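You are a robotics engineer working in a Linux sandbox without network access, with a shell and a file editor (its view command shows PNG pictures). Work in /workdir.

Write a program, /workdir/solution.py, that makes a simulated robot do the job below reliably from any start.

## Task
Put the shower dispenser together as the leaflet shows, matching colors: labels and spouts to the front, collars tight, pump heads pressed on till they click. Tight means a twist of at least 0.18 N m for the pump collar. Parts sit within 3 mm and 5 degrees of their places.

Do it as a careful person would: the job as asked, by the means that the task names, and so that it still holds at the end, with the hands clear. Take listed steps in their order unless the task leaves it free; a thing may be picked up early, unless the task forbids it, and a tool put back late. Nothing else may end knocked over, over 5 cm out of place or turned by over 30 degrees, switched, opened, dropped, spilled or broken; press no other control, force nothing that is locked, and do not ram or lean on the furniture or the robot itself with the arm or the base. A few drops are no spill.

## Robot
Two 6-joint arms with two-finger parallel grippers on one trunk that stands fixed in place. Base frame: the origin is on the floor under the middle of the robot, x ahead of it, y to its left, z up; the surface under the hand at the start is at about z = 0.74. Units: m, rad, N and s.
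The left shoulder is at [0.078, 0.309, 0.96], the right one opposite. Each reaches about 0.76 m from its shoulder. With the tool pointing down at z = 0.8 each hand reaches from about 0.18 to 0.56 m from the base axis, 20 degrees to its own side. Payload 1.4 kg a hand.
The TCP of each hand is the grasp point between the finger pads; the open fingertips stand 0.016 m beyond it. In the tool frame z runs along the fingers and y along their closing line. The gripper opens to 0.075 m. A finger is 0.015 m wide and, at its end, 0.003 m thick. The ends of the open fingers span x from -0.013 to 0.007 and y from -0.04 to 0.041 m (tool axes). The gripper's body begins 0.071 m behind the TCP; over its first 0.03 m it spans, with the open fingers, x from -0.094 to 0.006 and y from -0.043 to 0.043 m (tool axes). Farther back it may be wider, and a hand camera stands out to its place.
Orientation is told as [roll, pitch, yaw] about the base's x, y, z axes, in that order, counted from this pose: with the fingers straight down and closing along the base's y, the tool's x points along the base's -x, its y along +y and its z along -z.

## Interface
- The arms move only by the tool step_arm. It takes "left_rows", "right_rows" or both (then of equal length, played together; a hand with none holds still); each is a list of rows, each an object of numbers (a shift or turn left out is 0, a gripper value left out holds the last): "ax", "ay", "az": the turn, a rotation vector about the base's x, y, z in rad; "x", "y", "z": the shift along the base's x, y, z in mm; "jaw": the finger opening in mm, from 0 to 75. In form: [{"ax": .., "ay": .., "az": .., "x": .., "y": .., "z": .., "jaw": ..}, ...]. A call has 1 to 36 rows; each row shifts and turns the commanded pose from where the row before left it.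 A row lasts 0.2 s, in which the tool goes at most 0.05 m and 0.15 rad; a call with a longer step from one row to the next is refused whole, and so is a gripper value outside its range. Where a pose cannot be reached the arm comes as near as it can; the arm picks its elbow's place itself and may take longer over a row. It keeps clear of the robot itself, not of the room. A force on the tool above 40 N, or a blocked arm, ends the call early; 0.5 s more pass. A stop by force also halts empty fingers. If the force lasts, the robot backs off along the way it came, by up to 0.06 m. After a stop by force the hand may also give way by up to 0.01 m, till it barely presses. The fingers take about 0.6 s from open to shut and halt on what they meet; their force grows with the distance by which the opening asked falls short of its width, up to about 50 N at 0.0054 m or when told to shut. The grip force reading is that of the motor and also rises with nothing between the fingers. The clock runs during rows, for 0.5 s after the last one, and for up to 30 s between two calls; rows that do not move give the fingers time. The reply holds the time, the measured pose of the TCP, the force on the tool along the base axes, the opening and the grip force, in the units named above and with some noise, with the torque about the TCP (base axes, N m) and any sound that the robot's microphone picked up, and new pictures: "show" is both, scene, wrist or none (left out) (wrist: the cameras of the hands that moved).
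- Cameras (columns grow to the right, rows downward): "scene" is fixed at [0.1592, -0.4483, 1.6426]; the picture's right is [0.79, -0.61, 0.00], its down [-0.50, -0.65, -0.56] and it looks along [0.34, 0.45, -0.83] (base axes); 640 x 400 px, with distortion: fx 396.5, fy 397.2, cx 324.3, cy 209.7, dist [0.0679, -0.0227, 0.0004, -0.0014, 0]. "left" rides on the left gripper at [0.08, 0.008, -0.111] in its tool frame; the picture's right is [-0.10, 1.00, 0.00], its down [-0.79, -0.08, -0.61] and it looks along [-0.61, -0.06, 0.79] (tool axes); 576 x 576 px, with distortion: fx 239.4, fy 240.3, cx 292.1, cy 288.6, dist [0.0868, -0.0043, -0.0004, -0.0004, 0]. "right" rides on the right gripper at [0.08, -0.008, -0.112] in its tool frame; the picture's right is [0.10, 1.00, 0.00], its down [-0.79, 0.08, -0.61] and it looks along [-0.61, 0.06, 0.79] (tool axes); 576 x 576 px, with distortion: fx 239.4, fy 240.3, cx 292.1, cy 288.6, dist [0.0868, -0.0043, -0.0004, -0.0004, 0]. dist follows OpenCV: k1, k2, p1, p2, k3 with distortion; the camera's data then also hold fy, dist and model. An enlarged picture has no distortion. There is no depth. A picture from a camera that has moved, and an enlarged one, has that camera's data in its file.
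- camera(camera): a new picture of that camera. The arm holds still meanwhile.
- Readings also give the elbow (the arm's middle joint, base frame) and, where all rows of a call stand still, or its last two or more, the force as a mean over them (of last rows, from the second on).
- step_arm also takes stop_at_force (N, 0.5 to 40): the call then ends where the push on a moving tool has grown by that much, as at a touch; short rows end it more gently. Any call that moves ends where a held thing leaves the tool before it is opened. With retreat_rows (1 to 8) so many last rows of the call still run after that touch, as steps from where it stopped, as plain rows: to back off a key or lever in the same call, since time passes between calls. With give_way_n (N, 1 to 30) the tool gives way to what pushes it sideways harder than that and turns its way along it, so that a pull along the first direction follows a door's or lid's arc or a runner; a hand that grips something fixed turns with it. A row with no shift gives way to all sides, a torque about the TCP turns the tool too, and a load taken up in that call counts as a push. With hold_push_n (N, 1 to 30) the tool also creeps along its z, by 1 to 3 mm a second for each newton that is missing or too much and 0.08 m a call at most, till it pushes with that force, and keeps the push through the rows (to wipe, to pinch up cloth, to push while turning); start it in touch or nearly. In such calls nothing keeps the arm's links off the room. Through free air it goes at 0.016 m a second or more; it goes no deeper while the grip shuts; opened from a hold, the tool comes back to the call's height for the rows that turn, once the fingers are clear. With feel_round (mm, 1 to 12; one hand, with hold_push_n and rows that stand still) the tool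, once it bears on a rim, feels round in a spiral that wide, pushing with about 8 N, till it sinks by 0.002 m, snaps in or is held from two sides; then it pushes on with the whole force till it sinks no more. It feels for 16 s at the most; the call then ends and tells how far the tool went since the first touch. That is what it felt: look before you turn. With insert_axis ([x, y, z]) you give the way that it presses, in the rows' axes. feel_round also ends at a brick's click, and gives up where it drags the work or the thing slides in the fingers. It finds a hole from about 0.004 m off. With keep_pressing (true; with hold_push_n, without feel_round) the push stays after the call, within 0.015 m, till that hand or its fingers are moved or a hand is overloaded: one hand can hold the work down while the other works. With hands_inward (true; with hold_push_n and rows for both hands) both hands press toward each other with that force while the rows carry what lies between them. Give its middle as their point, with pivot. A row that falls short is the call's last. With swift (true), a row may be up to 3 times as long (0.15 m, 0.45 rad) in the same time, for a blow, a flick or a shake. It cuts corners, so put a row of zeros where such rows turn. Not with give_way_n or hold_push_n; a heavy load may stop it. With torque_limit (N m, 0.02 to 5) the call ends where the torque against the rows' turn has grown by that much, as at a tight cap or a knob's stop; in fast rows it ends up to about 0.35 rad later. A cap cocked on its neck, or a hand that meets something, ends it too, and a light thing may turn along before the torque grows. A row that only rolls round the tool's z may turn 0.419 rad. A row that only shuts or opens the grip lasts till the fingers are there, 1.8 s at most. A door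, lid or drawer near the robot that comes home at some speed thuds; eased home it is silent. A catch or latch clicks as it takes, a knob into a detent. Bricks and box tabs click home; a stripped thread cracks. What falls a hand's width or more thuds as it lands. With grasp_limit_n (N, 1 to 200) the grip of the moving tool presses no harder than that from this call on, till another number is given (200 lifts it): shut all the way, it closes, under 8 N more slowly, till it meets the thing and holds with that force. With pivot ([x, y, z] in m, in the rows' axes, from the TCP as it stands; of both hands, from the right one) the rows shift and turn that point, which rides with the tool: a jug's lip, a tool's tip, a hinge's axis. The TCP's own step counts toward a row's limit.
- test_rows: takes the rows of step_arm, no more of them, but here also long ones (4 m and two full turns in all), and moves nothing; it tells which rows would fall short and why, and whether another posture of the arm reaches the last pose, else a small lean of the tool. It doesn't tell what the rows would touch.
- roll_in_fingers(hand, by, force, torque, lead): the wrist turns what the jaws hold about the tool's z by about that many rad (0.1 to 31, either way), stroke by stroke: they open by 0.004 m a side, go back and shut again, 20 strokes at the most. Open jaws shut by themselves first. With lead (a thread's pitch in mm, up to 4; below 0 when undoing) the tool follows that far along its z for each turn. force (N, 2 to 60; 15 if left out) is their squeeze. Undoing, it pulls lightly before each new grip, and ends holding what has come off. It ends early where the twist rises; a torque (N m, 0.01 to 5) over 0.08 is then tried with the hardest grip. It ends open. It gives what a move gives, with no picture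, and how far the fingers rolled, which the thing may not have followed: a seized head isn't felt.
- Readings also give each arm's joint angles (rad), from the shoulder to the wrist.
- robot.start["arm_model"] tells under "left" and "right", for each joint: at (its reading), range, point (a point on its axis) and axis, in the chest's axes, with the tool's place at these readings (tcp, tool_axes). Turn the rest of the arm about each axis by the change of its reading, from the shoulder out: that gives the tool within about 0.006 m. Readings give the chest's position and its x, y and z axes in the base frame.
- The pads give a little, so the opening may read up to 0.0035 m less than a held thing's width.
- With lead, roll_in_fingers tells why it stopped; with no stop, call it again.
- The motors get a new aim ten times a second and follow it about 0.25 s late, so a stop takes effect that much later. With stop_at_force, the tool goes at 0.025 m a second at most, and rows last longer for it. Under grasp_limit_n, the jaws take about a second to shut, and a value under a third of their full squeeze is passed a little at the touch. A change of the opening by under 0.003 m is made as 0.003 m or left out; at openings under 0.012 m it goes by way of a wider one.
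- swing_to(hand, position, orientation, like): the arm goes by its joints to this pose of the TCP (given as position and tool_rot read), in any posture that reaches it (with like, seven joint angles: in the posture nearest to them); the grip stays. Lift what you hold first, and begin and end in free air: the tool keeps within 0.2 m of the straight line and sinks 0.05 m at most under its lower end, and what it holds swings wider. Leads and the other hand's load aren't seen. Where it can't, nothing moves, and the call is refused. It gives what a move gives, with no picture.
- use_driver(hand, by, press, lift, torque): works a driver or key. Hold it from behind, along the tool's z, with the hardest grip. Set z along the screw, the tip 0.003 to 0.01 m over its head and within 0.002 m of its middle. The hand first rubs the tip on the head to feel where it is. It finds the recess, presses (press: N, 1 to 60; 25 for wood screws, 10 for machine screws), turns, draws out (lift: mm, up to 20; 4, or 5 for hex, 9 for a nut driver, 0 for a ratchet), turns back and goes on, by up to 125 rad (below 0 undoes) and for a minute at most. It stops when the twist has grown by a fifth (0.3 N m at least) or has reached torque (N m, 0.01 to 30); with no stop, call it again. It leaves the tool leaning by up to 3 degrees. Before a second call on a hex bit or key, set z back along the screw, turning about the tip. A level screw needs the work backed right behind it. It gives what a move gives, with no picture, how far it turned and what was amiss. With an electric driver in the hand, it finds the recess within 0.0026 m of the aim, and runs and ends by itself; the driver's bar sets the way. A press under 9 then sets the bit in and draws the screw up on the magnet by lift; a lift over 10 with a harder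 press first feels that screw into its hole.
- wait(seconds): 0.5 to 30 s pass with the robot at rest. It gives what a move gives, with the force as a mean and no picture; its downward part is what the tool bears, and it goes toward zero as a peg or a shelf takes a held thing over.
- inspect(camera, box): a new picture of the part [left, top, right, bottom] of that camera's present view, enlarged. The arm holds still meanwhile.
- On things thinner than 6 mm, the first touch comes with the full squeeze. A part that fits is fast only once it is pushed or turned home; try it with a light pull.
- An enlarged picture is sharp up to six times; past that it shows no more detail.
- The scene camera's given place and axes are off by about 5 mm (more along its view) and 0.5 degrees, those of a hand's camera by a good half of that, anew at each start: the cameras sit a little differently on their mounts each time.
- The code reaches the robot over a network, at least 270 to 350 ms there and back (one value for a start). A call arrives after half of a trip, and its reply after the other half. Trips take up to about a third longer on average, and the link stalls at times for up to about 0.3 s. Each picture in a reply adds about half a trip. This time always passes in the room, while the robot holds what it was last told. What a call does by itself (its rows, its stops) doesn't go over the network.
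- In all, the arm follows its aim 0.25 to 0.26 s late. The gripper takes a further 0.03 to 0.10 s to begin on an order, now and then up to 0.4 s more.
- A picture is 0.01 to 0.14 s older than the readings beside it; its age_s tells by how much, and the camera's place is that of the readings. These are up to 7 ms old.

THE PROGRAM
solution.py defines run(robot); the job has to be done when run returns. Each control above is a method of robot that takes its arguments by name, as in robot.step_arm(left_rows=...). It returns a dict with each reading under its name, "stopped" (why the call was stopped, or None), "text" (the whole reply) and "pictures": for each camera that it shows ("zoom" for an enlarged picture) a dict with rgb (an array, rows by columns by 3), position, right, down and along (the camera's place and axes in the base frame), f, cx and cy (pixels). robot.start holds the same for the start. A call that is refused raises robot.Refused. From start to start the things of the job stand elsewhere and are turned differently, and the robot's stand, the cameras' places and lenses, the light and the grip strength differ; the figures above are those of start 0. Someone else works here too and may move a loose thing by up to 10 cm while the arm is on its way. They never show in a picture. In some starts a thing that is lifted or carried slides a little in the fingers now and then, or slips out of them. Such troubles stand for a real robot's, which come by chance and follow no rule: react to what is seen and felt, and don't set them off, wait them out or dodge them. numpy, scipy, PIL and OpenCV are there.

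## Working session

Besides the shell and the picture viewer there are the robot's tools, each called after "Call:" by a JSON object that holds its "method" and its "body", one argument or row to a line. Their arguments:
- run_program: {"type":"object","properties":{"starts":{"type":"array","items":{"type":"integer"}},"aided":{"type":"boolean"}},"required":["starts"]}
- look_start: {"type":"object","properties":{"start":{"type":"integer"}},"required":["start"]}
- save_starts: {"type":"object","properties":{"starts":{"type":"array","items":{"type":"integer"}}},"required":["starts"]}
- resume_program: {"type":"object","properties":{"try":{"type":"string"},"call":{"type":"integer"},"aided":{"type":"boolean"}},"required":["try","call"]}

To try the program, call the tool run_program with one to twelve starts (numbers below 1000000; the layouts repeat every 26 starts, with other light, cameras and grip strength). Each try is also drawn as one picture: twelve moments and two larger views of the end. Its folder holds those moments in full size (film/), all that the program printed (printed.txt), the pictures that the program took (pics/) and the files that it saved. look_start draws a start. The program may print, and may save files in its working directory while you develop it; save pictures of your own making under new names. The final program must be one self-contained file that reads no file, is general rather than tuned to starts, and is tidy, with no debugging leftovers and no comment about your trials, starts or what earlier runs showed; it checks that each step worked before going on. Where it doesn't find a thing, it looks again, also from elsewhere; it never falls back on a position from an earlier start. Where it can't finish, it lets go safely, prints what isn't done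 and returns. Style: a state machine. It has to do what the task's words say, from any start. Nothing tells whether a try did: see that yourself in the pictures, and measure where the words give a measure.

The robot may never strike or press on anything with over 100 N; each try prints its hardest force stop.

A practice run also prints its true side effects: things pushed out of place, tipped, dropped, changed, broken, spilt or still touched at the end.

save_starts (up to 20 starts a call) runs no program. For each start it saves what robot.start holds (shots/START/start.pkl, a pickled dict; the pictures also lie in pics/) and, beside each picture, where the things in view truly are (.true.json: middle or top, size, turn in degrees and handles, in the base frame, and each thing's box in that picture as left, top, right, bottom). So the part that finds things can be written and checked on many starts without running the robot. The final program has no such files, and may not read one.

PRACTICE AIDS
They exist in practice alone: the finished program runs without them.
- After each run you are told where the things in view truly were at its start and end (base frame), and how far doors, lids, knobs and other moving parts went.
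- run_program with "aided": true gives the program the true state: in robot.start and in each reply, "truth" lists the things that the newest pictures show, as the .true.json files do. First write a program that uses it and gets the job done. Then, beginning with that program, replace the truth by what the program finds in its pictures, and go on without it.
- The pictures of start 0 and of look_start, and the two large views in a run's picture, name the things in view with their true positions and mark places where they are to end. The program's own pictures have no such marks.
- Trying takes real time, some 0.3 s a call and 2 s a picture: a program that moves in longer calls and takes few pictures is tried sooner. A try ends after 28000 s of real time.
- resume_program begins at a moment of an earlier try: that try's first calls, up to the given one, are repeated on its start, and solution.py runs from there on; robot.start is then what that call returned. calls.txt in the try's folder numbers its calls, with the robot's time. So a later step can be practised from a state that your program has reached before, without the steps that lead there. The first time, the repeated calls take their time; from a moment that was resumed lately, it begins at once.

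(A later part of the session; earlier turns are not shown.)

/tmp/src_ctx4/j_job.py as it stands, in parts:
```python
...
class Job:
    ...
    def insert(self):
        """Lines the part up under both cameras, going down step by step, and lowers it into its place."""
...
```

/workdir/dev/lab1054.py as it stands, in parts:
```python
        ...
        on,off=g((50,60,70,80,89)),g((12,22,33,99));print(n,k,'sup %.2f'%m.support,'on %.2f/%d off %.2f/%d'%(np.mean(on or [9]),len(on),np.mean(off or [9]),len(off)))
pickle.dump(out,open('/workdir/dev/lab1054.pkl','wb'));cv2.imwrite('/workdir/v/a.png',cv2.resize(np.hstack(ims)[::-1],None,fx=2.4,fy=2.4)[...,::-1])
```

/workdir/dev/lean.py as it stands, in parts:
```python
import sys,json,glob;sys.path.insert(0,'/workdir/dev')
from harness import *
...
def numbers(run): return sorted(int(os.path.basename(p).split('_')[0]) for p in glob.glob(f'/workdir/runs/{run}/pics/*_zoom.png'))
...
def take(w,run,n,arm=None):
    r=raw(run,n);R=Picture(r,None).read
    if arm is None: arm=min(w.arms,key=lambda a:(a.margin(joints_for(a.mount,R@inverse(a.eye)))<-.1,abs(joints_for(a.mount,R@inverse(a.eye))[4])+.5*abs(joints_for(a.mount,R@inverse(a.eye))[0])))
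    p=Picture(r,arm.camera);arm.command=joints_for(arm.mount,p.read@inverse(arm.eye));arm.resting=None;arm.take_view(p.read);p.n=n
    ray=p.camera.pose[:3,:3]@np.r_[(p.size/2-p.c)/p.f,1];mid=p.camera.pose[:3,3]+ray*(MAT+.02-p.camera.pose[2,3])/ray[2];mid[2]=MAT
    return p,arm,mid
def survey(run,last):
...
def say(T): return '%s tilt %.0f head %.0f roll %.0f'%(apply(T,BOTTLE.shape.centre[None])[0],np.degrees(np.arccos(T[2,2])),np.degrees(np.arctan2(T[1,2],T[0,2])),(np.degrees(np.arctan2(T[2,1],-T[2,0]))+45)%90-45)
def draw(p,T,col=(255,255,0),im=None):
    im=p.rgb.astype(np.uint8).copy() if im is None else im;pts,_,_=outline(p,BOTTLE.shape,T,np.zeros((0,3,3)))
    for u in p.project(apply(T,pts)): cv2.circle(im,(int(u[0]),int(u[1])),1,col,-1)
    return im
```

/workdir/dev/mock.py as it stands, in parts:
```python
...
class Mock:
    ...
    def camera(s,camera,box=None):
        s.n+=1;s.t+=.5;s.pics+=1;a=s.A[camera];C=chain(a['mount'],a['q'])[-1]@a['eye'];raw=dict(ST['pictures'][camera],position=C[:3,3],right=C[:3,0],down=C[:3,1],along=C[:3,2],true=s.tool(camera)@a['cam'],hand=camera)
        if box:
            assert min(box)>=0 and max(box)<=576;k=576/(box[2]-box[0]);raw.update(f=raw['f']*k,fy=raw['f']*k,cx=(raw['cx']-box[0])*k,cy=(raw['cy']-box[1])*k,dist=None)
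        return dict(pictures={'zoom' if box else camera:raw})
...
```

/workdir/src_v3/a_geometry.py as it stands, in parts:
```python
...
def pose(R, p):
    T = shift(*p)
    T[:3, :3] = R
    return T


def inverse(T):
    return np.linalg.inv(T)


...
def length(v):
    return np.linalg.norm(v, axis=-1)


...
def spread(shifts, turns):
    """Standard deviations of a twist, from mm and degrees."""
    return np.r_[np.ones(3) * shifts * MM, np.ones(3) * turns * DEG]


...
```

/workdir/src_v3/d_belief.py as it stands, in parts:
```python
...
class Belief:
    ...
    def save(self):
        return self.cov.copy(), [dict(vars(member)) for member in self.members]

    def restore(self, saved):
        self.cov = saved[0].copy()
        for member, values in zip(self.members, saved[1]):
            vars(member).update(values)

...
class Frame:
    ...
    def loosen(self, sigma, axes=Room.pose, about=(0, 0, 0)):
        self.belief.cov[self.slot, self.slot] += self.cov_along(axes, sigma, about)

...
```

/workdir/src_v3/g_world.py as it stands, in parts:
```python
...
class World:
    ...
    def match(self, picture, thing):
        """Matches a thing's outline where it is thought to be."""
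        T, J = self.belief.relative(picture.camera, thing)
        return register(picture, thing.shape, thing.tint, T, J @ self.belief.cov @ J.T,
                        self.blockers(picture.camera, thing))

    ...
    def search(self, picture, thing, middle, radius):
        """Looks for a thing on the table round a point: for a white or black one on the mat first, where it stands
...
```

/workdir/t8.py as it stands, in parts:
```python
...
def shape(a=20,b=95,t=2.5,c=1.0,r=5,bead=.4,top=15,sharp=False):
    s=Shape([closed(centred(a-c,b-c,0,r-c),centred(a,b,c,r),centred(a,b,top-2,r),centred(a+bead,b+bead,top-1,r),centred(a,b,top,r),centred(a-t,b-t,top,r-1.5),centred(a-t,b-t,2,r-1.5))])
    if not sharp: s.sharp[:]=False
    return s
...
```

View /workdir/runs/030_start1115/film.png

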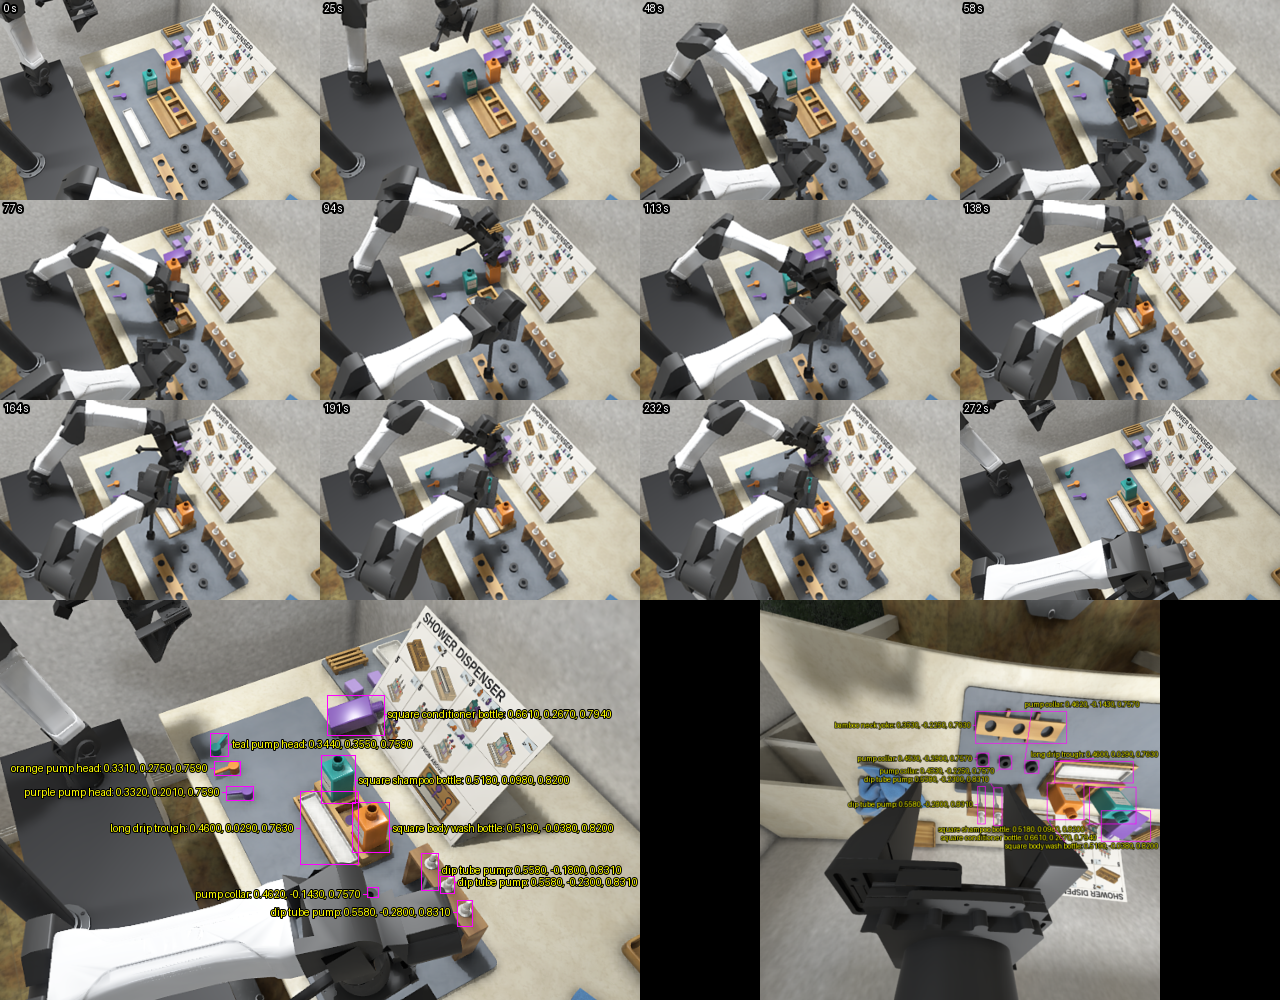

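View /workdir/v/ends.png

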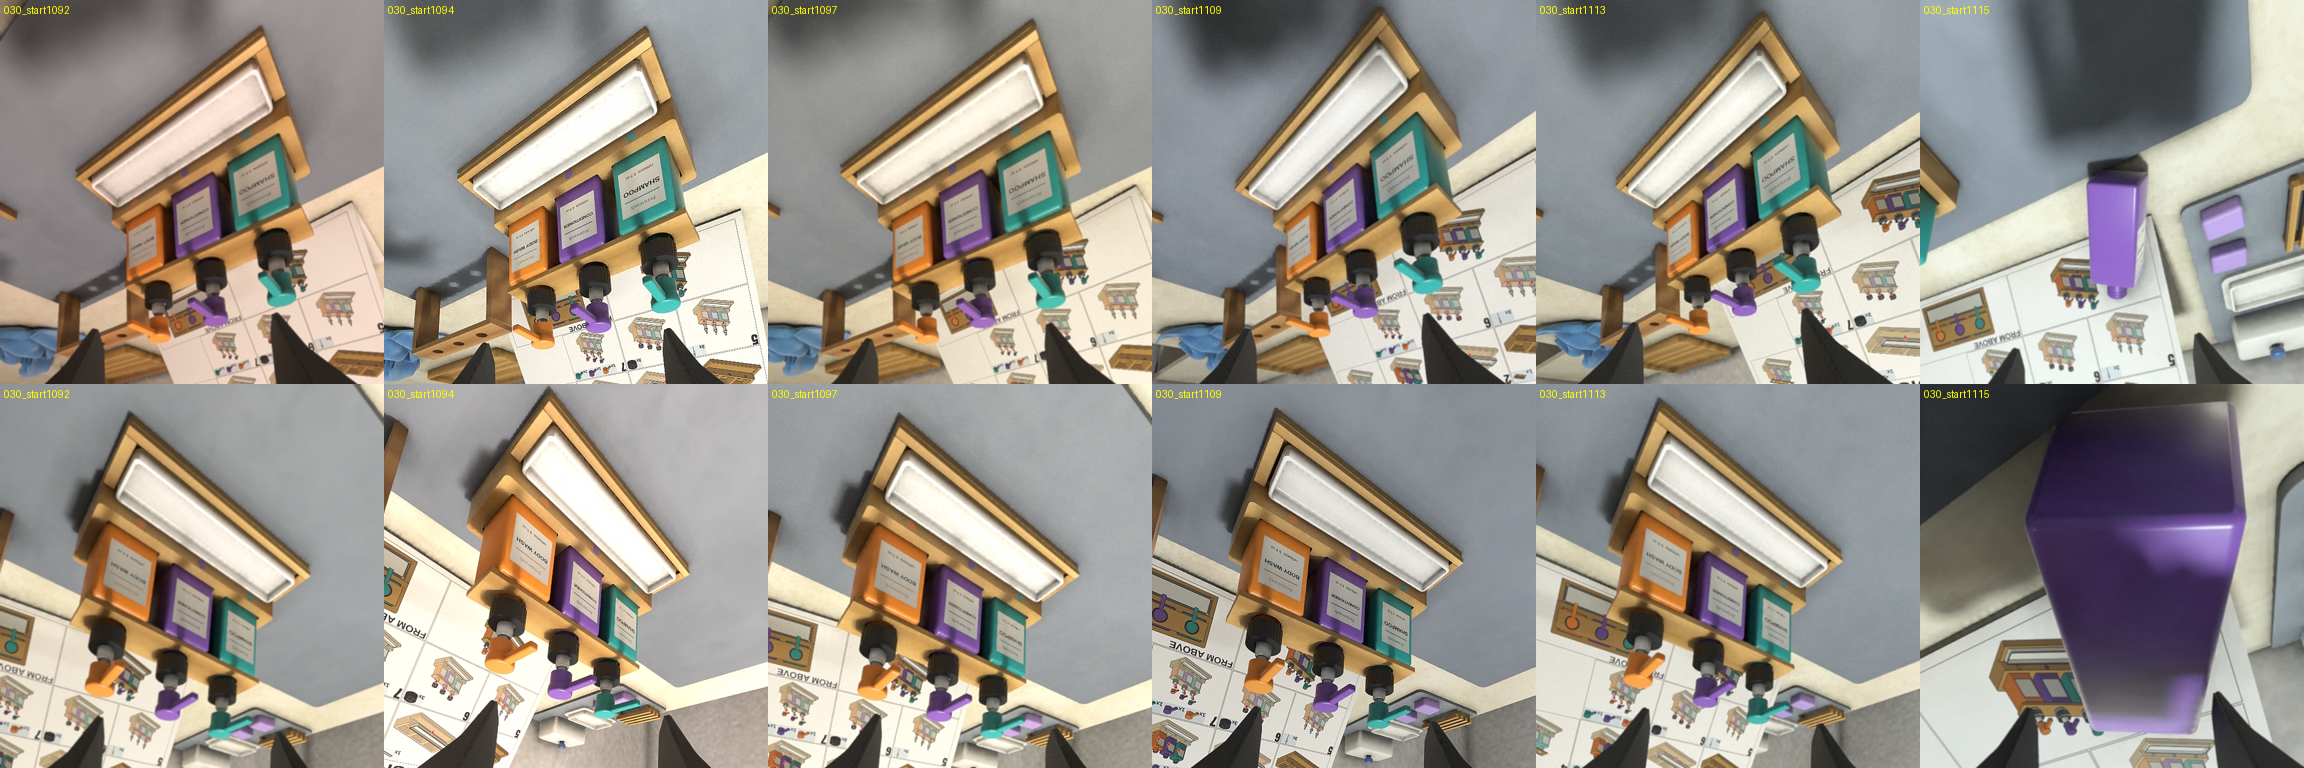

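Call:
{"method": "save_starts", "body": {
  "starts": [1115]
}}

```text
shots/1115: start.pkl, pics/000_scene.true.json, pics/000_right.true.json, pics/000_left.true.json
```

```bash
cd /workdir; cat > /tmp/l4.py <<'E'
import sys;sys.path.insert(0,'/workdir/dev')
from lean import *
run,last,a,z=sys.argv[1],*map(int,sys.argv[2:5]);C=np.array(eval(sys.argv[5]))
w=survey(run,last);b=w.bottles[1];left=w.arms[0];print(b.known,say(b.pose));ims=[]
for t in w.things:
    if t not in(w.holder,w.rack,b): t.known=False
for n in [n for n in numbers(run) if a<=n<=z]:
    p,arm,mid=take(w,run,n,left);d=length(p.camera.pose[:3,3]-C)
    if d>.28:
        k=b.known;b.known=False;r=w.search(p,b,mid,.18);b.known=k or r;print(n,'far',r,say(b.pose));ims.append(draw(p,inverse(p.camera.pose)@b.pose,(255,0,0)))
    elif b.known:
        s=w.belief.save();out=[]
        for sp in (spread([2,2,.1],[.1,.1,2]),spread(6,3.5),spread(10,6),spread(12,10)):
            b.loosen(sp,about=b.shape.centre);m=w.match(p,b);out.append('%.2f'%m.support);w.belief.restore(s);s=w.belief.save()
        print(n,'near',out,m.points,say(p.camera.pose@m.T));ims.append(draw(p,m.T,im=draw(p,inverse(p.camera.pose)@b.pose,(255,0,0))))
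    cv2.putText(ims[-1],str(n),(10,30),0,1,(255,255,0),2)
ims=[cv2.resize(i,(400,400),interpolation=cv2.INTER_AREA) for i in ims];ims+=[ims[0]*0]*(-len(ims)%5)
cv2.imwrite('/workdir/v/a.png',np.vstack([np.hstack(ims[i:i+5]) for i in range(0,len(ims),5)])[...,::-1])
E
time python3 /tmp/l4.py 030_start1115 19 112 143 "[.661,.27,.794]"; grep -n "^BOTTLE = " -B12 -A12 src/f_parts.py
```

```text
7 found purple head [0.344 0.202 0.76 ] 0
9 found teal bottle [0.488 0.182 0.811] 0
9 found teal head [0.359 0.356 0.76 ] 0
9 found orange head [0.346 0.276 0.759] 0
12 found orange bottle [0.608 0.191 0.812] 0
17 found purple bottle [0.693 0.276 0.783] 62
True [0.693 0.276 0.783] tilt 62 head -27 roll 9
113 far False [0.693 0.276 0.783] tilt 62 head -27 roll 9
114 far False [0.693 0.276 0.783] tilt 62 head -27 roll 9
118 far False [0.693 0.276 0.783] tilt 62 head -27 roll 9
119 far False [0.693 0.276 0.783] tilt 62 head -27 roll 9
123 far False [0.693 0.276 0.783] tilt 62 head -27 roll 9
124 far False [0.693 0.276 0.783] tilt 62 head -27 roll 9
132 far False [0.693 0.276 0.783] tilt 62 head -27 roll 9
133 far False [0.693 0.276 0.783] tilt 62 head -27 roll 9
137 near ['0.34', '0.44', '0.44', '0.44'] 487 [0.686 0.267 0.788] tilt 66 head -24 roll 13
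139 far True [0.706 0.255 0.768] tilt 64 head -25 roll 15
140 far True [0.705 0.253 0.769] tilt 65 head -24 roll 14
143 near ['0.24', '0.25', '0.24', '0.12'] 503 [0.693 0.26  0.79 ] tilt 55 head -26 roll 17
63-        balls = hand_balls(widths[0] + 2 * MM, 1.0)[TIPS:]
64-        return (self.shape.distance(apply(tools, balls[:, :3])) - balls[:, 3]).min(1) > -0.5 * MM
65-
66-
67-UPRIGHT, ANY_LEAN = np.arange(-12, 80, 6), np.arange(-135, 180, 7.5)
68-SQUARE, FULL_TURN = (0, 90, 180, 270), range(0, 360, 20)
69-HOLDER = Kind(holder_shape(), 0.12, 0.55, [standing(range(-40, 41, 8), sigma=(0.2, 0.05))],
70-              [grips((SOCKET_X + 4, y, BLOCK_TOP - 7), (0,), range(0, 43, 6), 14.6) for y in (-PITCH / 2, PITCH / 2)])
71-RACK = Kind(rack_shape(), 0.07, 0.45, [standing(range(-24, 25, 8), sigma=(0.2, 0.05))])
72-TROUGH = Kind(trough_shape(), 0.06, 0.54, [standing(range(0, 180, 6))],
73-              [grips((x, 0, 18.5), (90, 270), UPRIGHT, 2) for x in (-19.5, 19.5)], (0, 180), ((28, 2.5), (6, 1.3)),
74-              aside=(0.5, -4.5))
75:BOTTLE = Kind(bottle_shape(), 0.07, 0.45,
76-              [standing(range(0, 90, 10), sigma=(4, 3)), lying(26), lying(14, 72)]
77-              + [lying(35, 90, roll, handicap=0.03) for roll in (-22, 22, 45)],
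78-              [grips((0, 0, 123), ALL_ROUND, ANY_LEAN, 24)]
79-              + [grips((0, 0, z), SQUARE, ANY_LEAN, 52, -0.7) for z in (30, 55, 85)]
80-              + [grips((0, 0, z), SQUARE, range(120, 160, 3), 52, merit, short=short)
81-                 for z, short, merit in ((24, 10, -1.0), (16, 13, -1.4), (9, 16, -2.0), (6, 19, -3.0))],
82-              (0,), ((28, 1.2),))
83-YOKE = Kind(yoke_shape(), 0.06, 0.5, [standing(range(0, 180, 6), 12, (3, 0.4)), standing(range(0, 180, 6))],
84-            [grips((0, y, 8 - abs(slant) / 4), (90, 270), np.arange(-48, 60, 6), 44,
85-                   -abs(y) / 300 - (slant / 12) ** 2, slant)
86-             for y in (0, -34, 34) for slant in (0, -7, 7, -14, 14, -17, 17)],
87-            (0, 180), ((22.7, 1.3),), drop=0.008)
real	0m16.447s
user	0m17.337s
sys	0m0.143s
```

View /workdir/v/a.png

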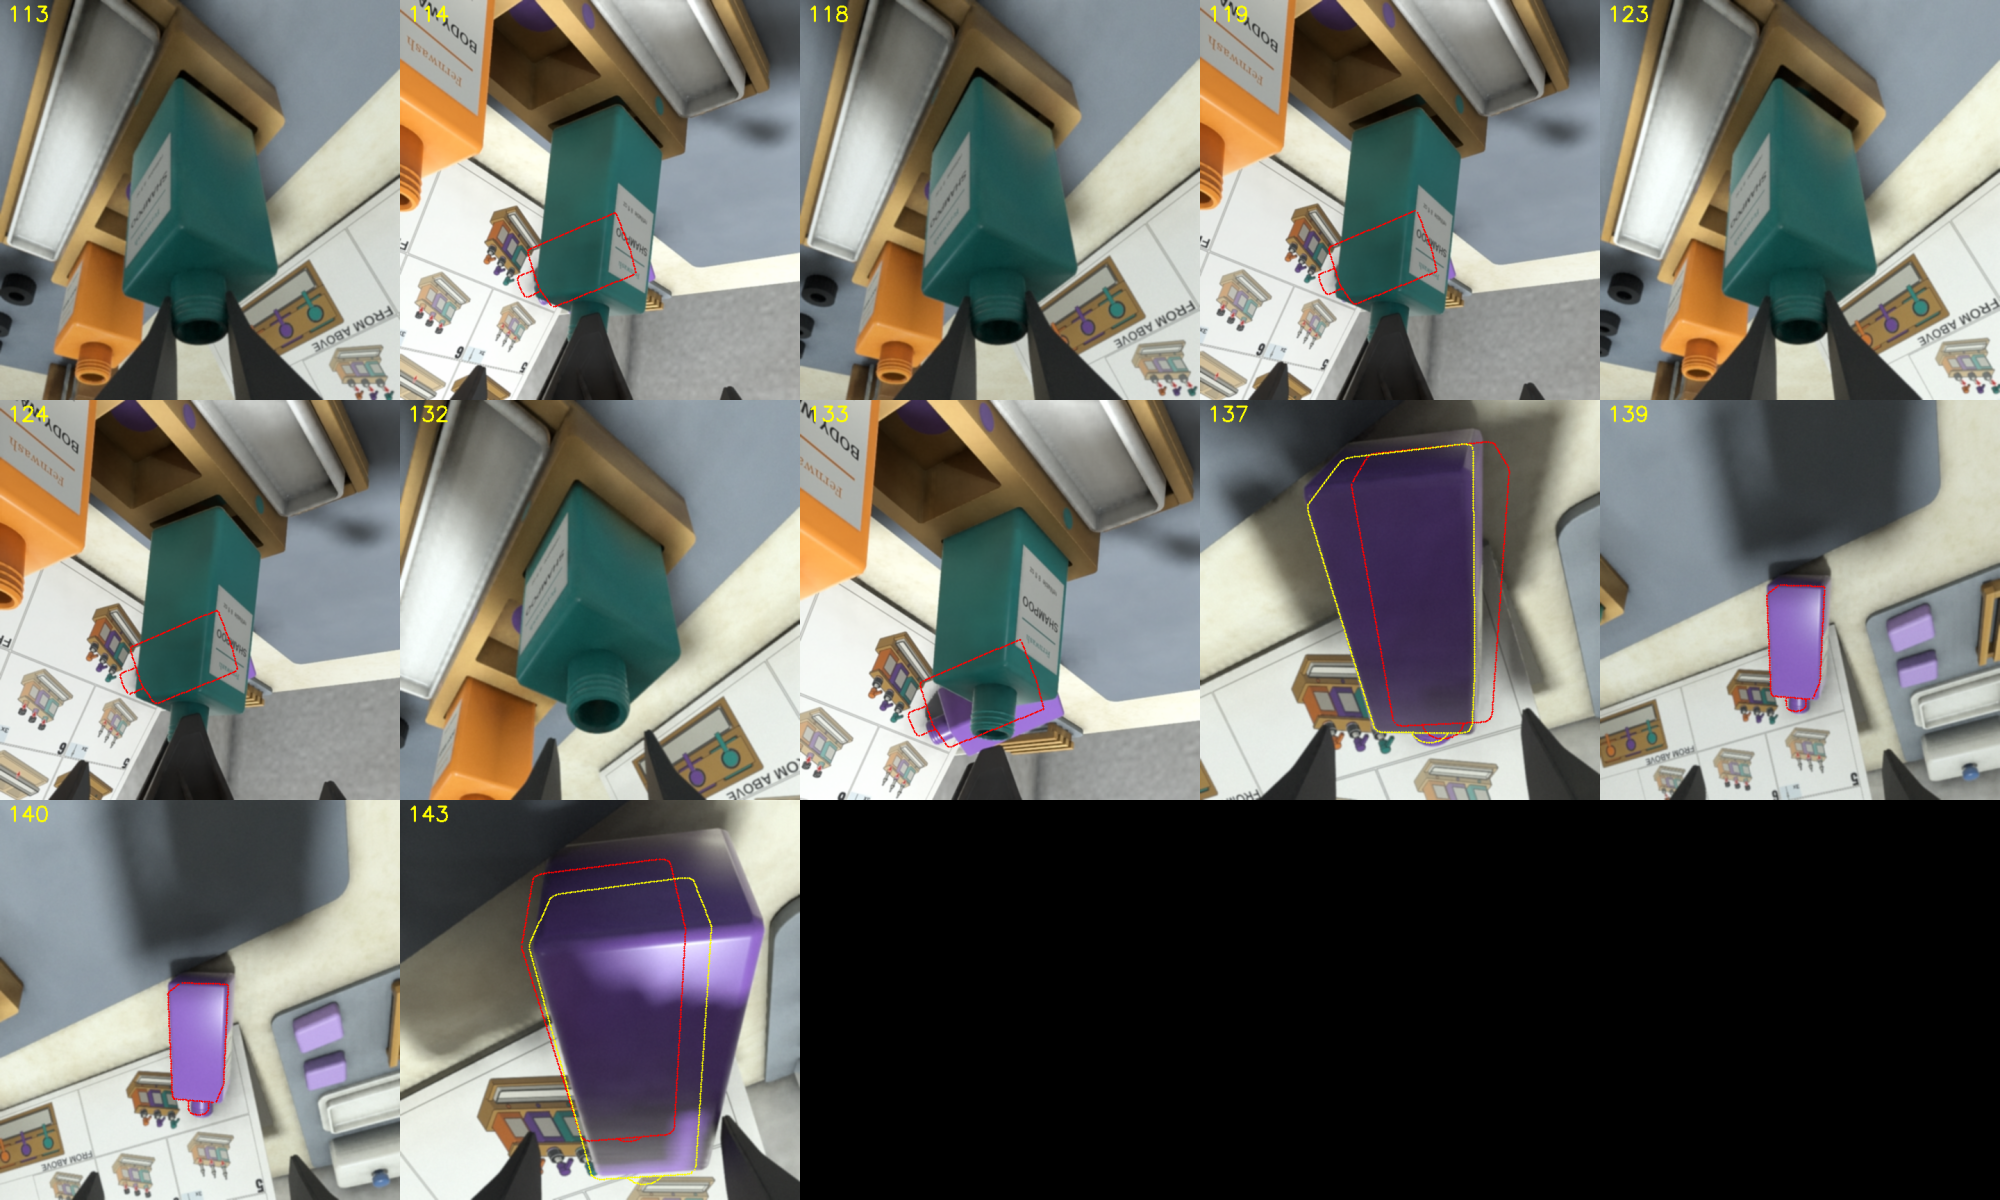

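```bash
cd /workdir; cat src/c_vision.py; cat src/f_parts.py
```

```text
# -------------------------------------------------------------------------------------------------------- vision

HUES = {'teal': (172, 20, 0.20, 0.34), 'purple': (288, 37, 0.18, 0.32), 'orange': (23, 10, 0.45, 0.62),
        'light orange': (28, 13, 0.32, 0.48), 'wood': (32, 15, 0.24, 0.38)}
COLOURS = ('teal', 'purple', 'orange')


def sample(image, uv):
    places = uv.reshape(len(uv), -1, 2).astype(np.float32)
    values = cv2.remap(image, places, None, cv2.INTER_LINEAR, borderMode=cv2.BORDER_REPLICATE)
    return values.reshape(uv.shape[:-1] + image.shape[2:])


class Lens:
    def __init__(self, raw):
        self.f = np.array([raw['f'], raw.get('fy') or raw['f']], float)
        self.c = np.array([raw['cx'], raw['cy']], float) - 0.5
        self.dist = None if raw.get('dist') is None else np.array(raw['dist'], float)
        self.size = np.array(raw['rgb'].shape[1::-1])

    def project(self, points):
        xy = points[..., :2] / np.maximum(points[..., 2:], 1e-3)
        if self.dist is not None:
            k1, k2, p1, p2, k3 = self.dist
            x, y = xy[..., 0], xy[..., 1]
            r2 = np.minimum(x * x + y * y, 3.0)
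            xy = xy * (1 + r2 * (k1 + r2 * (k2 + r2 * k3)))[..., None] + np.stack(
                [2 * p1 * x * y + p2 * (r2 + 2 * x * x), p1 * (r2 + 2 * y * y) + 2 * p2 * x * y], -1)
        return xy * self.f + self.c

    def inside(self, uv, border=0):
        return ((uv >= border) & (uv <= self.size - 1 - border)).all(-1)


class Picture(Lens):
    def __init__(self, raw, camera):
        super().__init__(raw)
        self.camera = camera
        u, _, vt = np.linalg.svd(np.c_[raw['right'], raw['down'], raw['along']])
        self.read = pose(u @ vt, raw['position'])
        self.rgb = cv2.GaussianBlur(raw['rgb'].astype(np.float32), (0, 0), 0.7)
        self.hsv = cv2.cvtColor(cv2.GaussianBlur(self.rgb, (0, 0), 0.8), cv2.COLOR_RGB2HSV)
        self.maps = {}

    def likeness(self, tint):
        """How well each pixel goes with a tint, from 0 to 1."""
        if tint not in self.maps:
            hue, saturation, value = cv2.split(self.hsv)
            if tint in HUES:
                middle, width, pale, full = HUES[tint]
                like = ramp(np.abs(hue - middle), width + 6, width) * ramp(saturation, pale, full) * ramp(value, 8, 20)
            else:
                like = ramp(saturation * value / (value + 25), 0.4, 0.25)
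                like *= ramp(value, 190, 130) if tint == 'black' else ramp(value, 25, 55)
            self.maps[tint] = like.astype(np.float32)
        return self.maps[tint]

    def contrast(self, tint):
        """A map in which a thing of this tint stands higher than what is round it."""
        if tint in HUES:
            return self.likeness(tint)
        light = np.log(self.rgb + 10)
        if tint == 'black':
            return self.likeness(tint) - light.mean(2)
        return self.likeness(tint) + light.mean(2) + 2 * np.clip(light[..., 0] - light[..., 2], -0.3, 0.25)


def hidden(points, triangles):
    """Which points lie behind any of the triangles, all in the camera's frame."""
    out = np.zeros(len(points), bool)
    if not len(points):
        return out
    flat, seen = triangles[..., :2] / np.maximum(triangles[..., 2:], 1e-3), points[:, :2] / points[:, 2:]
    depth = triangles[..., Z]
    overlap = ((flat.max(1) >= seen.min(0)) & (flat.min(1) <= seen.max(0))).all(1)
    t = triangles[(depth.max(1) > 0.005) & (depth.min(1) < points[:, Z].max()) & (overlap | (depth.min(1) < 0.005))]
    normals = np.cross(t[:, 1] - t[:, 0], t[:, 2] - t[:, 0])
    level = (normals * t[:, 0]).sum(1)
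    t, normals, level = t[level < 0], normals[level < 0], level[level < 0]
    sides = np.cross(t, np.roll(t, -1, 1))
    i, j = np.nonzero((points @ sides[:, 0].T <= 0) & (points @ sides[:, 1].T <= 0) & (points @ sides[:, 2].T <= 0))
    share = level[j] / np.minimum((points[i] * normals[j]).sum(1), -1e-20)
    out[i[(1 - share) * length(points[i]) > 0.0008]] = True
    return out


def outline(picture, shape, T, blockers, most=330):
    """Points of the shape's frame along its visible edges, the edges' outward normals in the picture, and which of
    the points lie on its silhouette. T is the shape's pose in the camera's frame."""
    A, B = apply(T, shape.ends[:, 0]), apply(T, shape.ends[:, 1])
    N = shape.normals @ T[:3, :3].T
    facing = (N * (A + B)[:, None]).sum(2) < 0
    rim = facing[:, 0] != facing[:, 1]
    edge = np.nonzero((rim | (shape.sharp & facing[:, 0])) & (np.minimum(A[:, Z], B[:, Z]) > 0.02))[0]
    span = length(picture.project(B[edge]) - picture.project(A[edge])) + 1e-9
    total = np.r_[0, np.cumsum(span)]
    places = np.arange(1.0, total[-1], max(2.5, total[-1] / 4000))
    k = np.searchsorted(total, places) - 1
    edge, t = edge[k], (places - total[k]) / span[k]
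    t = (t * A[edge, Z] / (t * A[edge, Z] + (1 - t) * B[edge, Z]))[:, None]
    P = A[edge] + (B[edge] - A[edge]) * t
    keep = np.nonzero(picture.inside(picture.project(P), 4))[0]
    keep = keep[::1 + len(keep) // (2 * most)]
    itself = apply(T, shape.triangles)
    keep = keep[~hidden(P[keep], np.vstack([itself, blockers]))]
    edge, P = edge[keep], P[keep]
    uv = picture.project(P)
    normal = unit(picture.project(P + (B[edge] - A[edge]) * 1e-3) - uv)[:, ::-1] * [1, -1]
    normal *= np.where(((picture.project(P + 1e-4 * N[edge].sum(1)) - uv) * normal).sum(1) < 0, -1, 1)[:, None]
    beyond = 3 * (P + np.c_[normal, np.zeros(len(P))] * 0.7 * MM)
    return apply(inverse(T), P), normal, rim[edge] & ~hidden(beyond, itself)


def edges_near(picture, tint, uv, normal, rim, reach):
    """For each point, the offsets along its normal of the edges that could be the thing's, and their worth."""
    steps = np.arange(-reach - 3, reach + 4)
    along = normal[:, ::-1] * [-1, 1]
    grid = (uv[:, None, None] + normal[:, None, None] * steps[:, None, None]
            + along[:, None, None] * np.array([-2.0, -1.0, 0.0, 1.0, 2.0])[:, None])
    patch = sample(picture.rgb, grid)
    colour = patch.mean(2)
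    slope = length(colour[:, 2:] - colour[:, :-2])
    before, here, after = slope[:, 1:-3], slope[:, 2:-2], slope[:, 3:-1]
    log = np.log(patch + 10)
    across = ((log[:, 4:-2] - log[:, 2:-4]).mean(2) ** 2).sum(2) / 4
    skewed = ((log[:, 3:-3, 3:] - log[:, 3:-3, :2]).mean(2) ** 2).sum(2) / 9
    worth = ((here >= before) & (here > after)) * across / (across + 3 * skewed + 0.035 ** 2)
    like = sample(picture.likeness(tint), grid[:, :, 2])
    inner, outer = like[:, :-6], like[:, 6:]
    if tint in HUES:
        strongest = worth.max(1)
        worth *= np.where(rim[:, None], 0.1 + inner * (0.9 - 0.25 * outer), 0.1 + 0.7 * np.maximum(inner, outer))
        # A glossy side goes pale towards its edge; the colour deeper inside then speaks for it.
        depths = length(uv.std(0)) * np.array([[0.06], [0.15], [0.3], [0.5], [0.8]])
        deep = sample(picture.likeness(tint), uv[:, None] - normal[:, None] * depths)
        worth *= np.maximum(0.75 * deep.max(1) * strongest / (worth.max(1) + 1e-6), 1)[:, None]
    else:
        worth *= 0.25 + 0.75 * inner
    if tint == 'black':
        worth *= np.where(rim[:, None] & (colour[:, 5:-1] < colour[:, 1:-5]).all(2), 0.4, 1.0)
    offsets = steps[3:-3] + np.clip(0.5 * (before - after) / np.minimum(before - 2 * here + after, -1e-9), -0.5, 0.5)
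    best = np.argsort(-worth, 1)[:, :6 if reach > 8 else 3]
    return np.take_along_axis(offsets, best, 1), np.take_along_axis(worth, best, 1)


@dataclass
class Match:
    """What a picture says of a pose T: the cost of a twist d from it is d' info d / 2 - pull' d. Support is the share
    of the outline that was found."""
    T: np.ndarray
    info: np.ndarray = None
    pull: np.ndarray = None
    support: float = 0.0
    points: int = 0


def register(picture, shape, tint, T, cov, blockers):
    """Matches a shape's edges to the picture, from many guesses drawn round T with the covariance cov. It allows for
    two flaws of the shape, being a little too fat and too large, so its size says little of how far it is."""
    root = np.linalg.cholesky(cov + 1e-12 * np.eye(6))
    random = np.random.default_rng(0)
    z, scatter = np.zeros(6), np.eye(6)
    for guesses in (70, 12, 1):
        here = T @ motion(root @ z)
        points, normal, rim = outline(picture, shape, here, blockers)
        if len(points) < 12:
            return Match(T)
        P = apply(here, points)
        uv = picture.project(P)
        gain = np.stack([((picture.project(P + 1e-5 * a) - uv) * normal).sum(1) for a in here[:3, :3].T], 1) / 1e-5
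        J = np.c_[gain, np.cross(points, gain)]
        A = J @ root
        doubt = np.percentile(np.sqrt(((A @ scatter) * A).sum(1)), 80)
        blur = picture.f[0] / np.median(P[:, Z]) * 0.2 * MM
        fine = max(0.9, blur)
        offsets, worth = edges_near(picture, tint, uv, normal, rim, int(min(2.8 * doubt + 2 * fine + 1, 70)))
        offsets += (A @ z)[:, None]
        share = min(1.0, 25 / len(points))
        trials = z + random.standard_normal((guesses, 6)) @ np.linalg.cholesky(scatter).T
        trials[0] = z
        for width in np.geomspace(max(fine, 0.45 * doubt), fine, 7):
            near = worth * np.exp(-0.5 * ((offsets - (trials @ A.T)[..., None]) / width) ** 2)
            total = near.sum(2) + 1e-12
            target = (near * offsets).sum(2) / total
            weight = total / (total + 0.2) * share / (0.12 + blur ** 2 + 0.25 * (width - fine) ** 2)
            H = (A.T * weight[:, None]) @ A + np.eye(6)
            trials = np.linalg.solve(H, ((weight * target) @ A)[..., None])[..., 0]
        count = np.where(rim, 1.0, 0.3)
        count /= (np.abs(normal @ normal.T) ** 8 @ count + 0.15 * count.sum())
        support = near.max(2) @ count / count.sum()
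        k = np.argmax(support - 0.006 * (trials ** 2).sum(1))
        misses, z = target[k] - A @ z, trials[k]
        scatter = np.linalg.inv(np.eye(6) + (H[k] - np.eye(6)) * (0.004 if guesses > 12 else 0.1))
    outward = points - points.mean(0)
    flaws = np.c_[0.7 * blur * rim, 0.2 * MM * (gain * outward).sum(1) / length(outward).mean()]
    w = weight[k]
    weighted = (J.T - J.T * w @ flaws @ np.linalg.solve(flaws.T * w @ flaws + np.eye(2), flaws.T)) * w
    return Match(here, weighted @ J, weighted @ misses, support[k], len(points))


class Chart:
    """A picture as seen from above: how much it shows of a tint on level planes, and where it shows anything."""

    def __init__(self, picture, tint, bodies, allowed):
        self.picture, self.allowed, self.eye = picture, allowed, picture.camera.pose[:3, 3]
        self.view = inverse(picture.camera.pose)
        free = np.ones(picture.rgb.shape[:2], np.uint8)
        for T, shape in bodies:
            for P in (apply(self.view @ T, piece) for piece in shape.pieces):
                if P[:, Z].min() > 0.02:
                    cv2.fillConvexPoly(free, cv2.convexHull(np.int32(np.clip(picture.project(P), -9999, 9999))), 0)
        self.maps = np.dstack([picture.contrast(tint), cv2.erode(free, np.ones((5, 5), np.uint8))]).astype(np.float32)

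    def plane(self, xs, ys, height):
        places = np.stack([*np.meshgrid(xs, ys), np.full((len(ys), len(xs)), height)], -1)
        P = apply(self.view, places)
        uv = self.picture.project(P)
        values, free = cv2.split(sample(self.maps, uv))
        seen = free * (self.picture.inside(uv) & (P[..., Z] > 0.05) & self.allowed(places))
        return places, values * seen, seen

    def spots(self, middle, radius, height, size):
        """The places round a point, at a height, where there is a spot of about this size."""
        step = 0.004
        steps = np.arange(-radius - size, radius + size, step)
        places, values, seen = self.plane(middle[X] + steps, middle[Y] + steps, height)
        narrow, wide = (cv2.GaussianBlur(values, (0, 0), s / step) / (cv2.GaussianBlur(seen, (0, 0), s / step) + 0.02)
                        for s in (0.3 * size, 0.9 * size))
        spot = (narrow - wide) * seen
        peak = (spot > 0.05) & (spot == cv2.dilate(spot, np.ones((7, 7), np.uint8)))
        peak &= length((places - middle)[..., :2]) < radius
        return places[peak][np.argsort(-spot[peak])[:5]]

    def overlay(self, shape, poses, play):
        """Slides the silhouettes of a shape at poses of one place by up to play metres. Gives for each how well it
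        stands out where it does so best, and the pose that has it there."""
        centre = apply(poses, shape.centre[None]).mean((0, 1))
        rays = [apply(poses, piece) - self.eye for piece in shape.pieces]
        eye = self.eye - centre
        flat = [(eye - ray * eye[Z] / np.minimum(ray[..., Z:], -0.03))[..., :2] for ray in rays]
        rim = min(0.25 * shape.radius, 0.008)
        half, cell = 40, (max(np.abs(f).max() for f in flat) + rim) / 40
        slack = int(play / cell)
        steps = np.arange(-half - slack, half + slack + 1) * cell
        _, values, seen = self.plane(centre[X] + steps, centre[Y] + steps, centre[Z])
        band = cv2.getStructuringElement(cv2.MORPH_ELLIPSE, (2 * max(1, round(rim / cell)) + 1,) * 2)
        found = []
        for k, T in enumerate(poses):
            mask = np.zeros((2 * half + 1,) * 2, np.float32)
            for corners in flat:
                cv2.fillConvexPoly(mask, cv2.convexHull(np.int32((corners[k] / cell + half) * 16)), 1, shift=4)
            inner, inner_seen, outer, outer_seen = (cv2.matchTemplate(image, part / max(part.sum(), 1), cv2.TM_CCORR)
                                                    for part in (mask, cv2.dilate(mask, band) - mask)
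                                                    for image in (values, seen))
            score = inner / (inner_seen + 1e-3) - outer / (outer_seen + 1e-3)
            _, best, _, place = cv2.minMaxLoc(score * ramp(inner_seen, 0.25, 1) ** 0.4 * ramp(outer_seen, 0.2, 0.5))
            found.append((best, shift(*(np.array(place) - slack) * cell) @ T))
        return found

    def trace(self, shape, poses, radius):
        """Like overlay, but for a flat thing that is as bright as the table: it goes by how well the plan of the shape
        follows edges, both lengthways and across."""
        def slopes(image):
            return np.dstack([cv2.Sobel(image, cv2.CV_32F, 1, 0), cv2.Sobel(image, cv2.CV_32F, 0, 1)]) / 8

        centre, cell = apply(poses, shape.centre[None]).mean((0, 1)), 0.0015
        half, slack = int(shape.radius / cell) + 3, int(radius / cell)
        steps = np.arange(-half - slack, half + slack + 1) * cell
        _, values, seen = self.plane(centre[X] + steps, centre[Y] + steps, centre[Z])
        slope = slopes(values) * cv2.erode(seen, np.ones((3, 3), np.uint8))[..., None]
        found = []
        for T in poses:
            mask, axes = np.zeros((2 * half + 1,) * 2, np.float32), np.float32(turn(Z, yaw_of(T))[:2, :2])
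            for piece in shape.pieces:
                corners = (apply(T, piece) - centre)[:, :2] / cell + half
                cv2.fillConvexPoly(mask, cv2.convexHull(np.int32(corners * 16)), 1, shift=4)
            edges, sides, score = cv2.split((slope @ axes) ** 2), cv2.split((slopes(mask) @ axes) ** 2), 1
            for edge, other, side in zip(edges, edges[::-1], sides):
                worth = cv2.dilate(edge / (edge + 3 * other + 0.035 ** 2), np.ones((3, 3), np.uint8))
                score = score * cv2.matchTemplate(worth, side / side.sum(), cv2.TM_CCORR)
            _, best, _, place = cv2.minMaxLoc(score)
            found.append((best, shift(*(np.array(place) - slack) * cell) @ T))
        return found


# ----------------------------------------------------------------------------------------------------- the parts

PAD = 6 * MM
OVER_RIM, OVER_WAY = 4.5 * MM, 14 * MM
ALL_ROUND = np.arange(0, 360, 10)


def grips(point, headings, leans, width, merit=0.0, slant=0.0, short=0.0):
    """Tool poses in a part's frame that have the pads at a point, or level with it and short of it; the widths that
    they close on, and their merits."""
    heading, lean = (a.ravel() * DEG for a in np.meshgrid(headings, leans))
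    tools = (shift(*np.array(point) * MM) @ turn(Y, slant * DEG) @ turn(Z, heading) @ shift(-short * MM)
             @ leaning(0.0, lean) @ shift(z=-PAD))
    return tools, np.full(len(tools), width * MM), np.full(len(tools), merit)


@dataclass
class Rest:
    """A way to lie on the table: the pose at yaw 0, the yaws to try in a search, how well the pose then holds, and by
    how much better than the usual way it has to match a picture."""
    pose: np.ndarray
    yaws: np.ndarray
    sigma: np.ndarray
    handicap: float = 0.0


def standing(yaws=(0,), height=0.0, sigma=(0.4, 0.25)):
    return Rest(shift(z=height * MM), np.array(yaws) * DEG, spread([60, 60, sigma[0]], [sigma[1], sigma[1], 8]))


def lying(height, tilt=90, roll=0, sigma=(6, 6), handicap=0.0, yaws=range(0, 360, 15)):
    return Rest(shift(z=height * MM) @ turn(Y, tilt * DEG) @ turn(Z, roll * DEG), np.array(yaws) * DEG,
                spread([60, 60, sigma[0]], [sigma[1], sigma[1], 8]), handicap)


@dataclass(eq=False)
class Kind:
    """A kind of part."""
    shape: Shape
    size: float                     # of the spot that it makes in a picture
    support: float                  # the share of its outline that a picture has to show to find it
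    rests: list                     # the ways in which it may lie, the usual one first
    holds: list = field(default_factory=list)       # sets of grips, the best first
    yaws: tuple = (0,)              # at which it may be put in its place
    rims: tuple = ((0, 1),)         # on its way down: the heights at which it meets one, and its leeway there, in mm
    lift: float = 0.05              # how far it is lifted straight up
    drop: float = 0.0               # how far over its place it may be let go
    aside: tuple = (0, 0)           # how far it keeps to the back at its last rim and at its first one, in mm
    tilts: tuple = (0,)             # about its x axis, from which it drops onto its foot

    def __post_init__(self):
        self.entry = self.rims[0][0] * MM + OVER_WAY
        self.needed = max(0.35, 0.82 * self.support)        # to see it where it is expected
        self.round = len(self.yaws) > 2
        self.foot = self.shape.points[self.shape.points[:, Z] < MM]
        if self.holds:
            holds = [[column[self.leaves_room(*hold[:2])] for column in hold] for hold in self.holds]
            self.grips, self.widths, self.merits = (np.concatenate(column) for column in zip(*holds))
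            self.usual = np.nonzero((self.merits == 0) & (self.grips[:, Z, Z] < -0.6))[0][::3]

    def leaves_room(self, tools, widths):
        """Which grips touch the part with nothing but the ends of the fingers."""
        balls = hand_balls(widths[0] + 2 * MM, 1.0)[TIPS:]
        return (self.shape.distance(apply(tools, balls[:, :3])) - balls[:, 3]).min(1) > -0.5 * MM


UPRIGHT, ANY_LEAN = np.arange(-12, 80, 6), np.arange(-135, 180, 7.5)
SQUARE, FULL_TURN = (0, 90, 180, 270), range(0, 360, 20)
HOLDER = Kind(holder_shape(), 0.12, 0.55, [standing(range(-40, 41, 8), sigma=(0.2, 0.05))],
              [grips((SOCKET_X + 4, y, BLOCK_TOP - 7), (0,), range(0, 43, 6), 14.6) for y in (-PITCH / 2, PITCH / 2)])
RACK = Kind(rack_shape(), 0.07, 0.45, [standing(range(-24, 25, 8), sigma=(0.2, 0.05))])
TROUGH = Kind(trough_shape(), 0.06, 0.54, [standing(range(0, 180, 6))],
              [grips((x, 0, 18.5), (90, 270), UPRIGHT, 2) for x in (-19.5, 19.5)], (0, 180), ((28, 2.5), (6, 1.3)),
              aside=(0.5, -4.5))
BOTTLE = Kind(bottle_shape(), 0.07, 0.45,
              [standing(range(0, 90, 10), sigma=(4, 3)), lying(26), lying(14, 72)]
              + [lying(35, 90, roll, handicap=0.03) for roll in (-22, 22, 45)],
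              [grips((0, 0, 123), ALL_ROUND, ANY_LEAN, 24)]
              + [grips((0, 0, z), SQUARE, ANY_LEAN, 52, -0.7) for z in (30, 55, 85)]
              + [grips((0, 0, z), SQUARE, range(120, 160, 3), 52, merit, short=short)
                 for z, short, merit in ((24, 10, -1.0), (16, 13, -1.4), (9, 16, -2.0), (6, 19, -3.0))],
              (0,), ((28, 1.2),))
YOKE = Kind(yoke_shape(), 0.06, 0.5, [standing(range(0, 180, 6), 12, (3, 0.4)), standing(range(0, 180, 6))],
            [grips((0, y, 8 - abs(slant) / 4), (90, 270), np.arange(-48, 60, 6), 44,
                   -abs(y) / 300 - (slant / 12) ** 2, slant)
             for y in (0, -34, 34) for slant in (0, -7, 7, -14, 14, -17, 17)],
            (0, 180), ((22.7, 1.3),), drop=0.008)
PUMP = Kind(pump_shape(), 0.025, 0.42, [lying(2.5, 85, sigma=(3, 2))],
            [grips((0, 0, 126), ALL_ROUND, UPRIGHT, 14), grips((0, 0, 122), ALL_ROUND, ANY_LEAN, 14, -1.5)],
            FULL_TURN, ((108, 3),), 0.125)
COLLAR = Kind(collar_shape(), 0.03, 0.42,
              [standing(), lying(15.7, 90, 0, (0.4, 0.5), 0.06), lying(18, 180, 0, (0.4, 0.25), 0.06, (0,))],
              [grips((0, 0, 15), ALL_ROUND, UPRIGHT, 31), grips((0, 0, 9), ALL_ROUND, ANY_LEAN, 31, -1.5)],
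              FULL_TURN, ((42, 3), (8, 1.2)))
HEAD = Kind(head_shape(), 0.028, 0.48,
            [standing(range(0, 360, 15))] + [lying(11.2, 87, roll, (1, 3), 0.06) for roll in (101, -101)]
            + [lying(4.4, -23.7, 0, (1, 2), 0.03), lying(23, 180, 0, (0.4, 1), 0.06)],
            [grips((0, 0, 19), (-40, -30, -20, -10, 0, 10, 20, 30, 40, 160, 170, 180, 190, 200), UPRIGHT, 25),
             grips((0, 0, 5), (90, 270), ANY_LEAN, 22, -1.5)], (0,), ((14.5, 0.9),), tilts=(0, 18, -18, 26, -26))


class Thing(Frame):
    def __init__(self, belief, name, kind, tint):
        super().__init__(belief, Room, np.eye(4), spread(1, 1))
        self.name, self.kind, self.shape, self.tint = name, kind, kind.shape, tint
        self.known = False
        self.label = np.zeros(4)        # how much speaks for the label being on each face
        self.failed = []                # the moves with it that went wrong

    @property
    def points(self):
        return apply(self.pose, self.shape.points)

    @property
    def centre(self):
        return apply(self.pose, self.shape.centre[None])[0]

    @property
    def tilt(self):
        return np.arccos(np.clip(self.pose[Z, Z], -1, 1))

    @property
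    def bearers(self):
        """The things that this one rides on, the nearest first."""
        return [self.parent] + self.parent.bearers if isinstance(self.parent, Thing) else []

    @property
    def mislabelled(self):
        """Whether the label has been seen on another face than the one at -x."""
        return self.label.max() > self.label[0] + 0.5

    @property
    def front_seen(self):
        """Whether the label, if there is one, has been seen on the face at -x."""
        return self.kind is not BOTTLE or self.label[0] > 0.5 and not self.mislabelled

    def face_label(self):
        if self.mislabelled:
            k = int(np.argmax(self.label))
            self.rename(turn(Z, k * np.pi / 2))
            self.label = np.roll(self.label, -k)
```

Call:
{"method": "save_starts", "body": {
  "starts": [1089,1094,1113,1067,1077,1080]
}}

```text
shots/1089: start.pkl, pics/000_scene.true.json, pics/000_right.true.json, pics/000_left.true.json
shots/1094: start.pkl, pics/000_scene.true.json, pics/000_right.true.json, pics/000_left.true.json
shots/1113: start.pkl, pics/000_scene.true.json, pics/000_right.true.json, pics/000_left.true.json
shots/1067: start.pkl, pics/000_scene.true.json, pics/000_right.true.json, pics/000_left.true.json
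shots/1077: start.pkl, pics/000_scene.true.json, pics/000_right.true.json, pics/000_left.true.json
shots/1080: start.pkl, pics/000_scene.true.json, pics/000_right.true.json, pics/000_left.true.json
```

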